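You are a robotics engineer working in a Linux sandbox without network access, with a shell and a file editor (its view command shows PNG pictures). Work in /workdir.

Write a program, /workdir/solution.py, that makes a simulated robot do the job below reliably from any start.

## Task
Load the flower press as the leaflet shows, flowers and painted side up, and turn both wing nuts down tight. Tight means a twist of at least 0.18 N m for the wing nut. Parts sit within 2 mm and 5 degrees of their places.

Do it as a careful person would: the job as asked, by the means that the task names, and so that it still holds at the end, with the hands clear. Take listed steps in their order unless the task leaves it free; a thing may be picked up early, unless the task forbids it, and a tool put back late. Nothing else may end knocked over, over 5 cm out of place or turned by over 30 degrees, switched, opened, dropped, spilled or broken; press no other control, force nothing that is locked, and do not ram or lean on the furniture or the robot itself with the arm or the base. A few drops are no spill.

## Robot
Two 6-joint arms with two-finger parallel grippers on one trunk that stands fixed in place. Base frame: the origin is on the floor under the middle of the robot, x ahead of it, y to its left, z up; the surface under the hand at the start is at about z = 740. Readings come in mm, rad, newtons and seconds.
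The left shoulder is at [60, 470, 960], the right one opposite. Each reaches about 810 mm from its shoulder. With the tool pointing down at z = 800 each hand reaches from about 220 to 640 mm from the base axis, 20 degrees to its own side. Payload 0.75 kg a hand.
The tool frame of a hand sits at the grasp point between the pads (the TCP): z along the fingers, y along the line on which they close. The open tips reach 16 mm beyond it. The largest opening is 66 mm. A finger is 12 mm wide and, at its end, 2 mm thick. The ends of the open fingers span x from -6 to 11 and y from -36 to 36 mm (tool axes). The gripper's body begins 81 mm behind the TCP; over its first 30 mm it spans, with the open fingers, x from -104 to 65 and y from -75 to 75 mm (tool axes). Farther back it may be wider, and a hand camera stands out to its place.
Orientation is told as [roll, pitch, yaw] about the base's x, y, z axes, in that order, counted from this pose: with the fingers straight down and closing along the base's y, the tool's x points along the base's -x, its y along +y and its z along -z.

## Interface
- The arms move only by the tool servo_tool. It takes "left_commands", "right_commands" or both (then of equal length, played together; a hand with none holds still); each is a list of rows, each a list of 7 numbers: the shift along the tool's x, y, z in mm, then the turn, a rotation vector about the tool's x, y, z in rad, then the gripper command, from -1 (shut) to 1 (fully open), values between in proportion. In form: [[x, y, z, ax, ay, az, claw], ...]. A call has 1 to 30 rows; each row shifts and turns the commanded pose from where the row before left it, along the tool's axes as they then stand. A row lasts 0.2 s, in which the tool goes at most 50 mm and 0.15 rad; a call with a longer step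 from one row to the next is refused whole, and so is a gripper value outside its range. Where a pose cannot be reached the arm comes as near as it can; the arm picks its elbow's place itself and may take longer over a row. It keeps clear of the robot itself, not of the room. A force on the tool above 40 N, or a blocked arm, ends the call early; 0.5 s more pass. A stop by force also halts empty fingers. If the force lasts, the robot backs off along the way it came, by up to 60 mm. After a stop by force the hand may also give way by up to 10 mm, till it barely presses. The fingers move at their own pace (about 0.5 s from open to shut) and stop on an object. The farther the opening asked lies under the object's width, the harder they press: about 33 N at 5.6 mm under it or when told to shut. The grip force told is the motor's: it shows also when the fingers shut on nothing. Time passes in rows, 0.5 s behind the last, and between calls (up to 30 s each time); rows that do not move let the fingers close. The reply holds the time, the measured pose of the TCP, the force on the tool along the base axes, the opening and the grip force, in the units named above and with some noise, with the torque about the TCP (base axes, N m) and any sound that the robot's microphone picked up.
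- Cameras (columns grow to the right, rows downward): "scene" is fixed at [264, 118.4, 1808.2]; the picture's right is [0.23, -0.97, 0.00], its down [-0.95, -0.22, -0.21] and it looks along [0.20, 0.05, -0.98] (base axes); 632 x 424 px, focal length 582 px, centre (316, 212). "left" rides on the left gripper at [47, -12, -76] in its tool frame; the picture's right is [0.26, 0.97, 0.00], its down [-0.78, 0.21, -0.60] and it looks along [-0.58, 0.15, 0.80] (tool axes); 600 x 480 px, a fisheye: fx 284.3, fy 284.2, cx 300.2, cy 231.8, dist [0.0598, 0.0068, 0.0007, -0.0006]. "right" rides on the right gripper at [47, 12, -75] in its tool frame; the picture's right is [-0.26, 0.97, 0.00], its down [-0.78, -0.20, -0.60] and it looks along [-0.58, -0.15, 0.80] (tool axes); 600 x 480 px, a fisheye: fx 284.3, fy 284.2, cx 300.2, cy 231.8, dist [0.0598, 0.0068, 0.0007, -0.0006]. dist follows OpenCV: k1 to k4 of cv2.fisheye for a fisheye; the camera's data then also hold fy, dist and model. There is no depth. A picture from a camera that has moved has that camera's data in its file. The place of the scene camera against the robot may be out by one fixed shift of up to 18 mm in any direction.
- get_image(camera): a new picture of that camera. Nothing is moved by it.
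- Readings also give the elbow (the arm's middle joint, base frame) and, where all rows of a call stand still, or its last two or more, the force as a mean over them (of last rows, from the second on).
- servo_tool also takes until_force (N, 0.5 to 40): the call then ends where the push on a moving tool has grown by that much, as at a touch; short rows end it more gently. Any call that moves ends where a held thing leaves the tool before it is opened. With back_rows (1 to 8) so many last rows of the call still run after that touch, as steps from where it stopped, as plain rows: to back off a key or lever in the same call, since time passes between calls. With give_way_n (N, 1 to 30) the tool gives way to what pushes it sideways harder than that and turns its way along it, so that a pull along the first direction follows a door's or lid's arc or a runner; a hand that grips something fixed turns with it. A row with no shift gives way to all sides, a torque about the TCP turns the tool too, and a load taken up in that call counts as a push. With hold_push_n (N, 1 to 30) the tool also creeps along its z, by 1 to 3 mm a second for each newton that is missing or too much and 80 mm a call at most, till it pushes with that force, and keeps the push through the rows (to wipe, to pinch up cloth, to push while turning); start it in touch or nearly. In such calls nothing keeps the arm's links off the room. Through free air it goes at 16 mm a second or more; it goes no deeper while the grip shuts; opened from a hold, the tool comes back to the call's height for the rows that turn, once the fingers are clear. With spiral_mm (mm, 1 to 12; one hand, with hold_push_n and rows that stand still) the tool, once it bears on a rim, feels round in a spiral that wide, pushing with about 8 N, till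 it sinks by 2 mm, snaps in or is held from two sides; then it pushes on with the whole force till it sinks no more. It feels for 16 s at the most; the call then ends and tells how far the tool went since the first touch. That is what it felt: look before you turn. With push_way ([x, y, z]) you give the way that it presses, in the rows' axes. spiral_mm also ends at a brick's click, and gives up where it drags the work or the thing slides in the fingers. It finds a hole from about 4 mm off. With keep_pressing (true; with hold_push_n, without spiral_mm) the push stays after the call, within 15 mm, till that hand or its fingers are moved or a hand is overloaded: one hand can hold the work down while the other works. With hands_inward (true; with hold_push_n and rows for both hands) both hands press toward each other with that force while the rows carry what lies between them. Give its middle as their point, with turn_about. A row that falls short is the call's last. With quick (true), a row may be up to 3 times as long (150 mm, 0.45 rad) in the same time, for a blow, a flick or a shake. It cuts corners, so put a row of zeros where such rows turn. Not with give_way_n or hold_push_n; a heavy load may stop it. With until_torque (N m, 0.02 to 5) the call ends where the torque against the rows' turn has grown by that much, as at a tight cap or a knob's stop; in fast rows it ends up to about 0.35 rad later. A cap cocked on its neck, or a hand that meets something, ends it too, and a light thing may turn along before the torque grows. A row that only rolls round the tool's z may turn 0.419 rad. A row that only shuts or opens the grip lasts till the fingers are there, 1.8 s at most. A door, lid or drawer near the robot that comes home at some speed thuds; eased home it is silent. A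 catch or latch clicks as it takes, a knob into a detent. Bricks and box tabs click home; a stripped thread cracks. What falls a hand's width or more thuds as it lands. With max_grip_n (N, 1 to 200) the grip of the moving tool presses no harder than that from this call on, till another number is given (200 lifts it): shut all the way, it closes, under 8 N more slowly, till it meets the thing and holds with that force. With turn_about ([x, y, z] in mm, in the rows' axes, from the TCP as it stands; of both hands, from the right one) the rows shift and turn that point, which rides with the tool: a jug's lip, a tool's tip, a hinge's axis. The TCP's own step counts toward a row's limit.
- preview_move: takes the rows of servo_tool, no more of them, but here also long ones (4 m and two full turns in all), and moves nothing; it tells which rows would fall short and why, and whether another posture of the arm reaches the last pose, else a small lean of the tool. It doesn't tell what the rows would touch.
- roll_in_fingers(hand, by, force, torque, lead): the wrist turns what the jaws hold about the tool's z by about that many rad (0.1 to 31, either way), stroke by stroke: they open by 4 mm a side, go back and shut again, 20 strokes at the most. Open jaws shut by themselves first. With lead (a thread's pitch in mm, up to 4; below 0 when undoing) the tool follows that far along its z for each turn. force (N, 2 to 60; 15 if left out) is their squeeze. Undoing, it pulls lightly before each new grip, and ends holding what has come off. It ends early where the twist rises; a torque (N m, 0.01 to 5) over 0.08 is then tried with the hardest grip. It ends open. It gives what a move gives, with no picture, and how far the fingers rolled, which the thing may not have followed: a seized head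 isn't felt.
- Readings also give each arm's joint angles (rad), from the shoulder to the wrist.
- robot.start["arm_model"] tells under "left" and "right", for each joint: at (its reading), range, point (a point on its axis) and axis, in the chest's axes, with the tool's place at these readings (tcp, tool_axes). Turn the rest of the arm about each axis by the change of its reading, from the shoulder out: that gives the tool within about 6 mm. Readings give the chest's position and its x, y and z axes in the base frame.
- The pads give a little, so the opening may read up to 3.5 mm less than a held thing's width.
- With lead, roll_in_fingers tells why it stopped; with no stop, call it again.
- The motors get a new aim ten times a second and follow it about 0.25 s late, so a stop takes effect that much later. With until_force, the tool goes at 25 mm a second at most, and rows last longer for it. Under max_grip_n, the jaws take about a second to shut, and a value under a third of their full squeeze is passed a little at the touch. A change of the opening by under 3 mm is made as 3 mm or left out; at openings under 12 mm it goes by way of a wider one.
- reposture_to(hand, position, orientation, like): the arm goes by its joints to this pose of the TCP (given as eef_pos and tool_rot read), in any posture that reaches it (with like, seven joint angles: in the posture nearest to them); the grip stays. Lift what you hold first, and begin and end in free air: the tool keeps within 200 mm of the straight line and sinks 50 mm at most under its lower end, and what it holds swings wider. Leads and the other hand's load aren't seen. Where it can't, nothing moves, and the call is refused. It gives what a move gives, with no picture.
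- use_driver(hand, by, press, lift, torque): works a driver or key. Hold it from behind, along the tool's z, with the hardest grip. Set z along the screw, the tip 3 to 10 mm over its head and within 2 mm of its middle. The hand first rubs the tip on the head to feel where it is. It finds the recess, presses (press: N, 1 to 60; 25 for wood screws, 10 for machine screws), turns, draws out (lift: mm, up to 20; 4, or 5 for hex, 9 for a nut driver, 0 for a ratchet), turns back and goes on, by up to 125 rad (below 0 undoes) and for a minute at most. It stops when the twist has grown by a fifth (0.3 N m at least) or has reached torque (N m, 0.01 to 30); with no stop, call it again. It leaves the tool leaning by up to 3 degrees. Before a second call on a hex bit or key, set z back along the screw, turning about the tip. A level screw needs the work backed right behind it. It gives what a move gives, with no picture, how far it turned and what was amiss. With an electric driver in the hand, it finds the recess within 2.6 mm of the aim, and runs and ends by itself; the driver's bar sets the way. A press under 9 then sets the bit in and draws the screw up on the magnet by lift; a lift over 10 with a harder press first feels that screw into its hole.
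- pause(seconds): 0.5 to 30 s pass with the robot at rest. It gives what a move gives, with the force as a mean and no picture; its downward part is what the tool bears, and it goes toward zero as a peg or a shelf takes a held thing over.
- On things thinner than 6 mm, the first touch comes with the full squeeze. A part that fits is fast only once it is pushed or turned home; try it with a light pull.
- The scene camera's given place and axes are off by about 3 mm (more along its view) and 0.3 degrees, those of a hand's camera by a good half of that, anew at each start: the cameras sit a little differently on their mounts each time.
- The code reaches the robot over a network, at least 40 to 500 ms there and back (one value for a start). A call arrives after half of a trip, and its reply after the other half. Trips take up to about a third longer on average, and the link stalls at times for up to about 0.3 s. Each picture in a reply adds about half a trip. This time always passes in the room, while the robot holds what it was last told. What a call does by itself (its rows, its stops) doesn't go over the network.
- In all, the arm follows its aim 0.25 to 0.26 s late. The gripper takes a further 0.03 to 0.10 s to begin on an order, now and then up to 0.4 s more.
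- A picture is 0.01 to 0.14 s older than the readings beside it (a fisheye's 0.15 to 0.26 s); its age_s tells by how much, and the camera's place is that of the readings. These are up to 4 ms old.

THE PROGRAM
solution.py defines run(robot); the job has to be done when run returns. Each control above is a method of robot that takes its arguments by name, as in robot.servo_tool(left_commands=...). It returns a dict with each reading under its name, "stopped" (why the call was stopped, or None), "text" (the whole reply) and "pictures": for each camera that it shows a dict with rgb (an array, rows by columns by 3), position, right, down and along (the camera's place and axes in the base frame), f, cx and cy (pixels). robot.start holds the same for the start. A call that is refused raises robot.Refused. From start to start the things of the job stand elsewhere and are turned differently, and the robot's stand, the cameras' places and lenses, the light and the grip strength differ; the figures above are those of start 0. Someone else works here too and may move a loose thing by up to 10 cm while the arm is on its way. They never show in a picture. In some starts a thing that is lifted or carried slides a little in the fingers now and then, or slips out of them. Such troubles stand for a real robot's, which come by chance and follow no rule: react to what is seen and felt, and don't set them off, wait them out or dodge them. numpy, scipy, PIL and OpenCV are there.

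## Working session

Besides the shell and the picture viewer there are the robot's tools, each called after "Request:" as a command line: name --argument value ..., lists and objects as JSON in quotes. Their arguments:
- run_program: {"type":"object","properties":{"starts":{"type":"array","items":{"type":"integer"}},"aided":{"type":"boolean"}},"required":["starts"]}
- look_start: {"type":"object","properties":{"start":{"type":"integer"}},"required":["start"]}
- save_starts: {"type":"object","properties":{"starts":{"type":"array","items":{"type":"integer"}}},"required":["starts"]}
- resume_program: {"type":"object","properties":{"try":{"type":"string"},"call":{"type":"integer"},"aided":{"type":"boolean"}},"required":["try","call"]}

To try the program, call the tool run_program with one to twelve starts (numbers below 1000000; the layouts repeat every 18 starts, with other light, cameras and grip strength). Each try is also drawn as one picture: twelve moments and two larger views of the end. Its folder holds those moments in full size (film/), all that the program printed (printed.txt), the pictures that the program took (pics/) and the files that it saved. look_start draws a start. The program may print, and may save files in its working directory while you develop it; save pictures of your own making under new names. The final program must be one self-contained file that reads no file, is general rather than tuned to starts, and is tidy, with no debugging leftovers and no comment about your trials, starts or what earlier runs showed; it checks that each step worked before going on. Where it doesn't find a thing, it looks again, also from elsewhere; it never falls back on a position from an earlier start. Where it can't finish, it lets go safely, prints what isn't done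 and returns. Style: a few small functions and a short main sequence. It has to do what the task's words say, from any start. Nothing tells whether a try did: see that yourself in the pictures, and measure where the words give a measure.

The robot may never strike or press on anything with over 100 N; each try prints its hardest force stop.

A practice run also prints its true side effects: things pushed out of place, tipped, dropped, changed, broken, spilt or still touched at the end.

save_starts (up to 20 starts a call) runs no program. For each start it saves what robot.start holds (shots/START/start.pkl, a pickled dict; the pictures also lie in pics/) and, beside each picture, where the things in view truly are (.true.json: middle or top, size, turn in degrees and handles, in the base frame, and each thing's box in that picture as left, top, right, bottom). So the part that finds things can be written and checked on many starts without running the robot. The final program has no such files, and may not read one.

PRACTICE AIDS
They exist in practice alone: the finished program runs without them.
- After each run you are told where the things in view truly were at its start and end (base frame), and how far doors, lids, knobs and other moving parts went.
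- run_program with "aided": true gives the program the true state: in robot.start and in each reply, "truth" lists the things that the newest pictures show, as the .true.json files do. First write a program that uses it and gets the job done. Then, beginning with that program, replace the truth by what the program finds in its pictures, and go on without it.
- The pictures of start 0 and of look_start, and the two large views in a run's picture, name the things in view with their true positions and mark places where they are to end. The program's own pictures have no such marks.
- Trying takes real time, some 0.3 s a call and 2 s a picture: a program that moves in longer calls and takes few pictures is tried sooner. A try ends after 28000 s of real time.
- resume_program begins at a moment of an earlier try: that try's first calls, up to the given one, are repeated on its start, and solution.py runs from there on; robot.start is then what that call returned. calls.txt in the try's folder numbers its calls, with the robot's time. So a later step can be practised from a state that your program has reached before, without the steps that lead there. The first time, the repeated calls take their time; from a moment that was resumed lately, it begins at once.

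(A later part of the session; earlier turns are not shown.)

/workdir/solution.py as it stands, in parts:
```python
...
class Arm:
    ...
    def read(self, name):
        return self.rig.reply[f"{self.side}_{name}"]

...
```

View /tmp/m1.png

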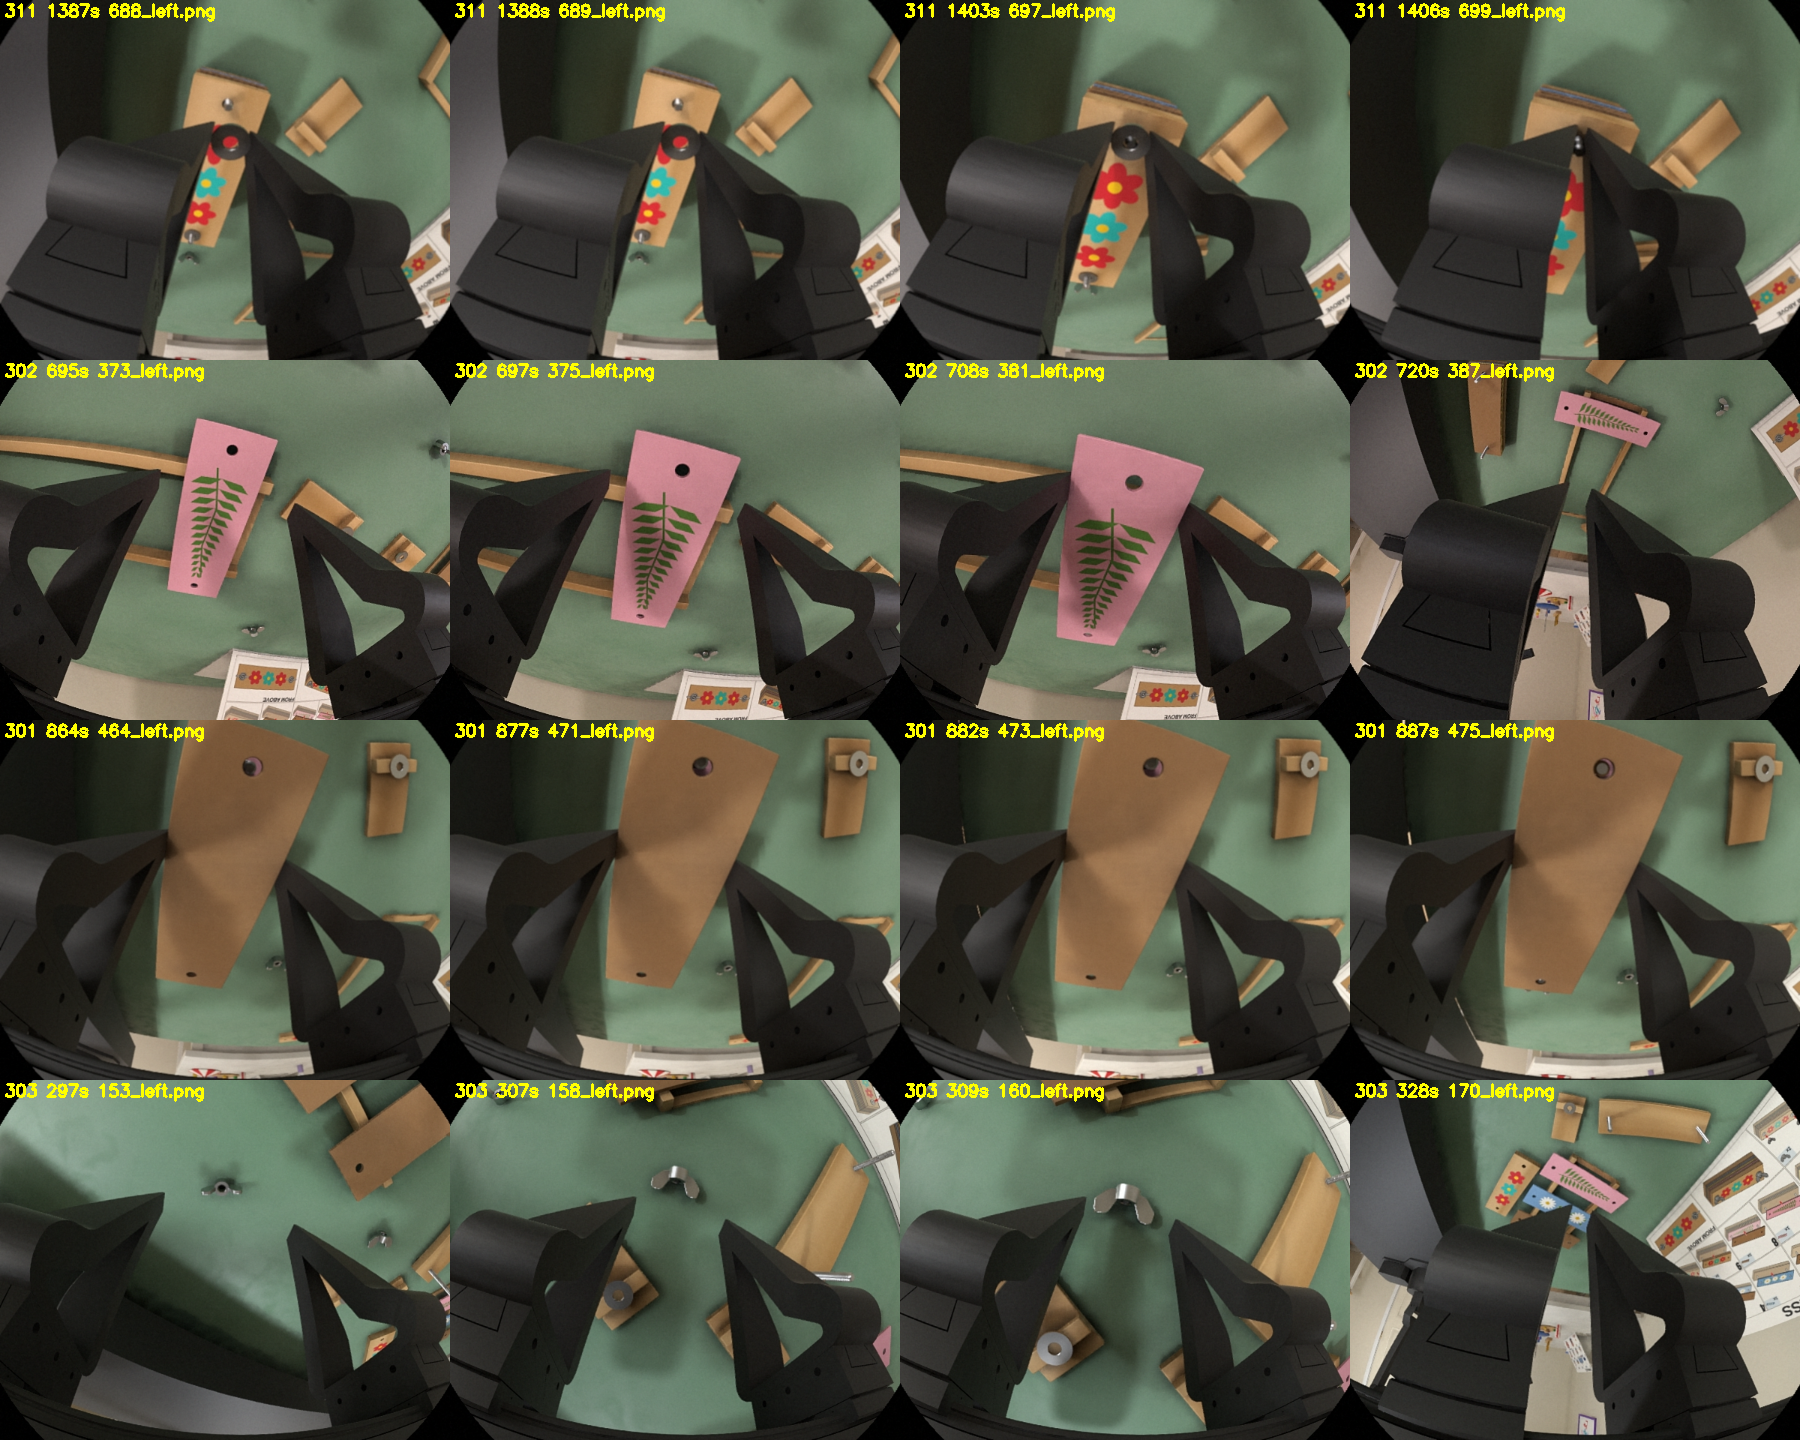

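View /tmp/m2.png

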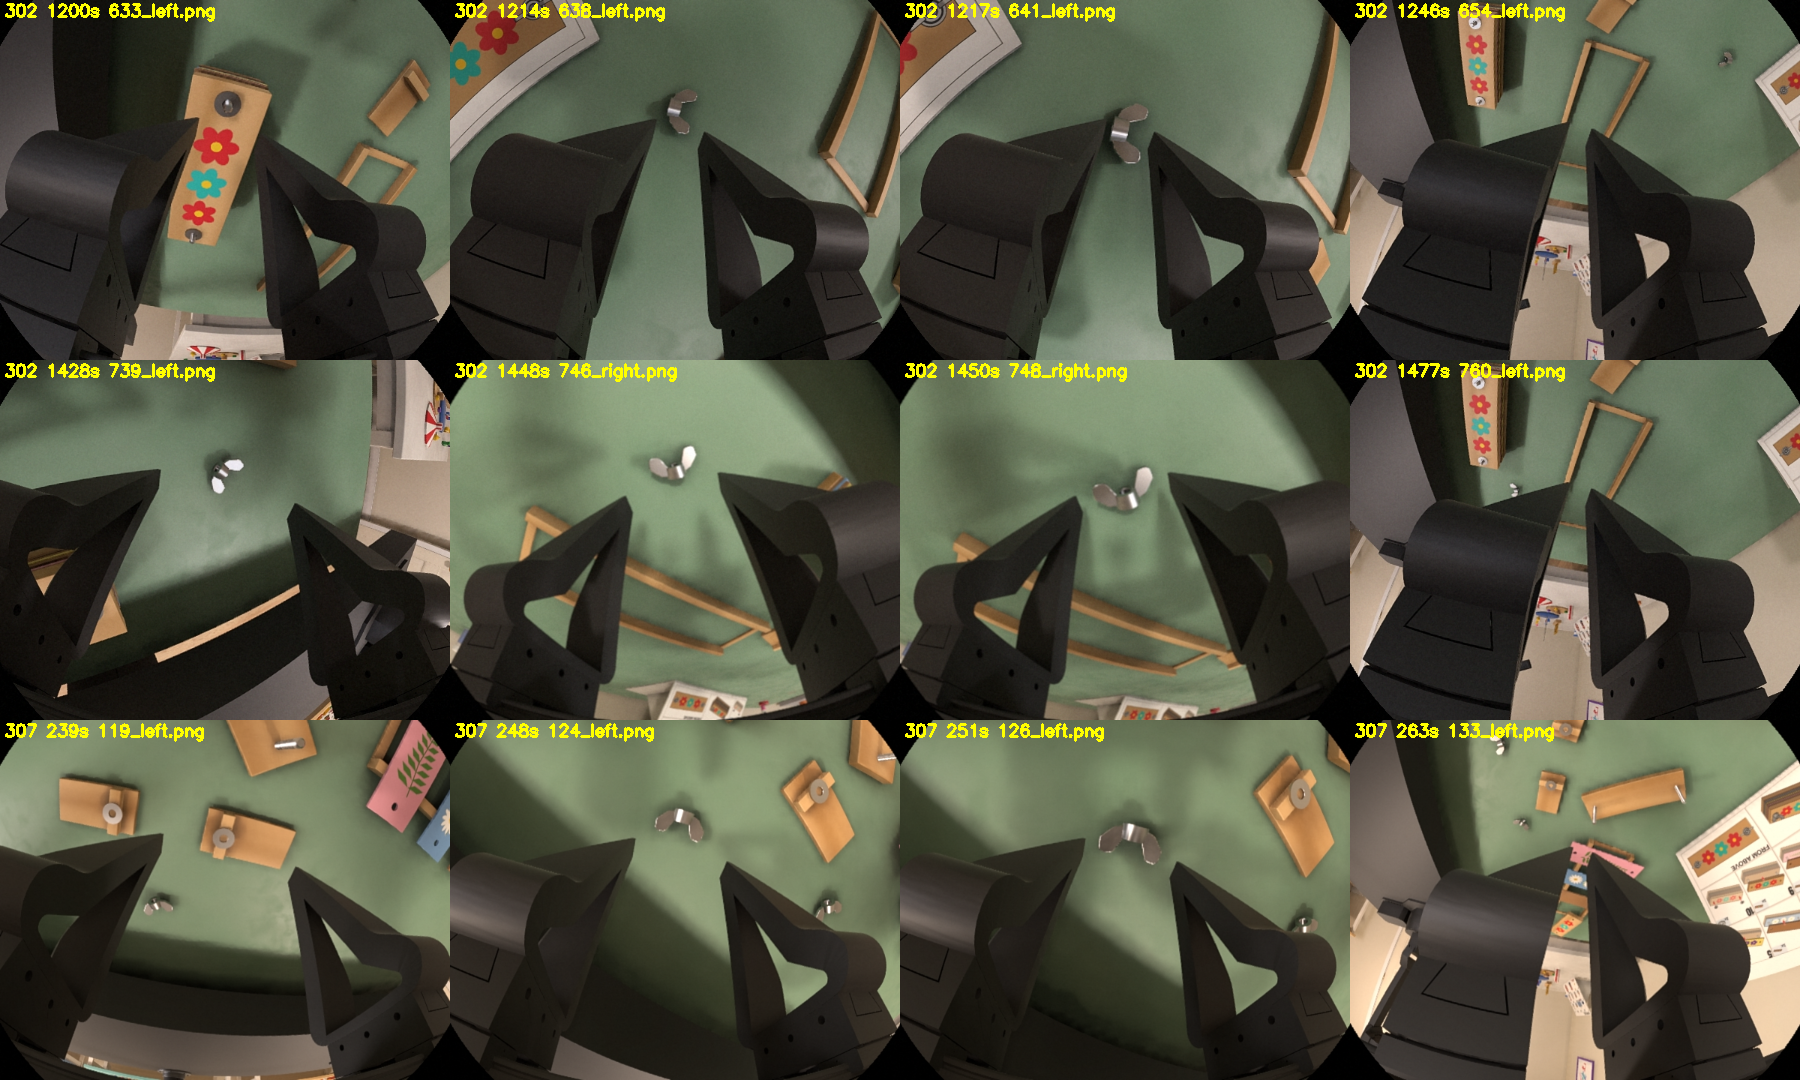

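```bash
cd /workdir && sed -n 335,342p runs/038_start302/calls.txt; grep -n -A14 "^def set_down" solution.py; grep -n -A10 "^def release" solution.py; grep -n -A10 "^def rise" solution.py; grep -n -A14 "^def take_stock" solution.py; python -c "import ast;ast.parse(open('solution.py').read());print('parses')"; grep -nE "open\(|pickle|truth|imwrite|np\.load|np\.save" solution.py; cmp solution.py runs/038_start311/solution.py && echo "identical to the tried program"
```

```text
335 708.3 s get_image
336 710.9 s servo_tool
337 713.1 s servo_tool
338 714.8 s servo_tool
339 720.0 s servo_tool
340 720.2 s get_image
341 722.8 s servo_tool
342 723.0 s get_image
1226:def set_down(arm, goal):
1227-    """Puts the load down in a pose."""
1228-    thing = arm.load
1229-    travel(arm, shift(z=25) @ goal @ inv(arm.held))
1230-    in_hand(arm)
1231-    arm.settle(shift(z=5) @ goal @ inv(arm.held), 2, straight=True, pace=.4)
1232-    arm.move(shift(z=-.5) @ goal @ inv(arm.held), straight=True, pace=.15, touching=True)
1233-    release(arm)
1234-    thing.pose = goal
1235-
1236-
1237-def carry(job, arm, thing, grasp, goal):
1238-    """Moves a thing to another place on the table."""
1239-    pick(job, arm, thing, grasp)
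1240-    job.table.bare |= job.table.heights([], [thing]) <= TABLE
1219:def release(arm):
1220-    """Opens the fingers and draws them back."""
1221-    arm.grip(arm.grasp.opening)
1222-    arm.load = None
1223-    arm.move(aloft(arm, arm.pose() @ shift(z=-50), 0), straight=True, pace=.5)
1224-
1225-
1226-def set_down(arm, goal):
1227-    """Puts the load down in a pose."""
1228-    thing = arm.load
1229-    travel(arm, shift(z=25) @ goal @ inv(arm.held))
794:def rise(arm, height=CLEAR):
795-    if arm.pose()[2, 3] < height - 8:
796-        return arm.move(aloft(arm, arm.pose(), height), straight=True, pace=.6)
797-
798-
799-def travel(arm, goal, height=CLEAR):
800-    """Goes to a pose over the top of all that is on the table."""
801-    stopped = rise(arm, height) or arm.move(aloft(arm, goal, height))
802-    if stopped or goal[2, 3] < height and arm.move(goal, straight=True, pace=.6) not in (None, "out of reach"):
803-        raise Trouble("the arm was stopped on its way")
804-
928:def take_stock(job, fresh=()):
929-    """Lists the things on the table and maps it, looking from more places while some are missing."""
930-    known = [thing.spot() for thing in job.all(*STANCES)]
931-    views, plates, job.things = [], [], []
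932-    for number in range(len(SWEEPS)):
933-        if number or not fresh:
934-            fresh = [view for arm in job.arms for view in sweep(job, arm, number)]
935-        views += fresh
936-        for view in fresh:
937-            plates += find_press(view, job.stack()) + [plate for plate in find_plates(view) if plate.kind != "base"]
938-        job.things = job.all(*STANCES)
939-        list_plates(job, plates)
940-        look_for_small(job, views, known + (review_bolts(job) if job.stack() == STACK and job.all("base") else []))
941-        if not job.missing():
942-            break
parses
identical to the tried program
```

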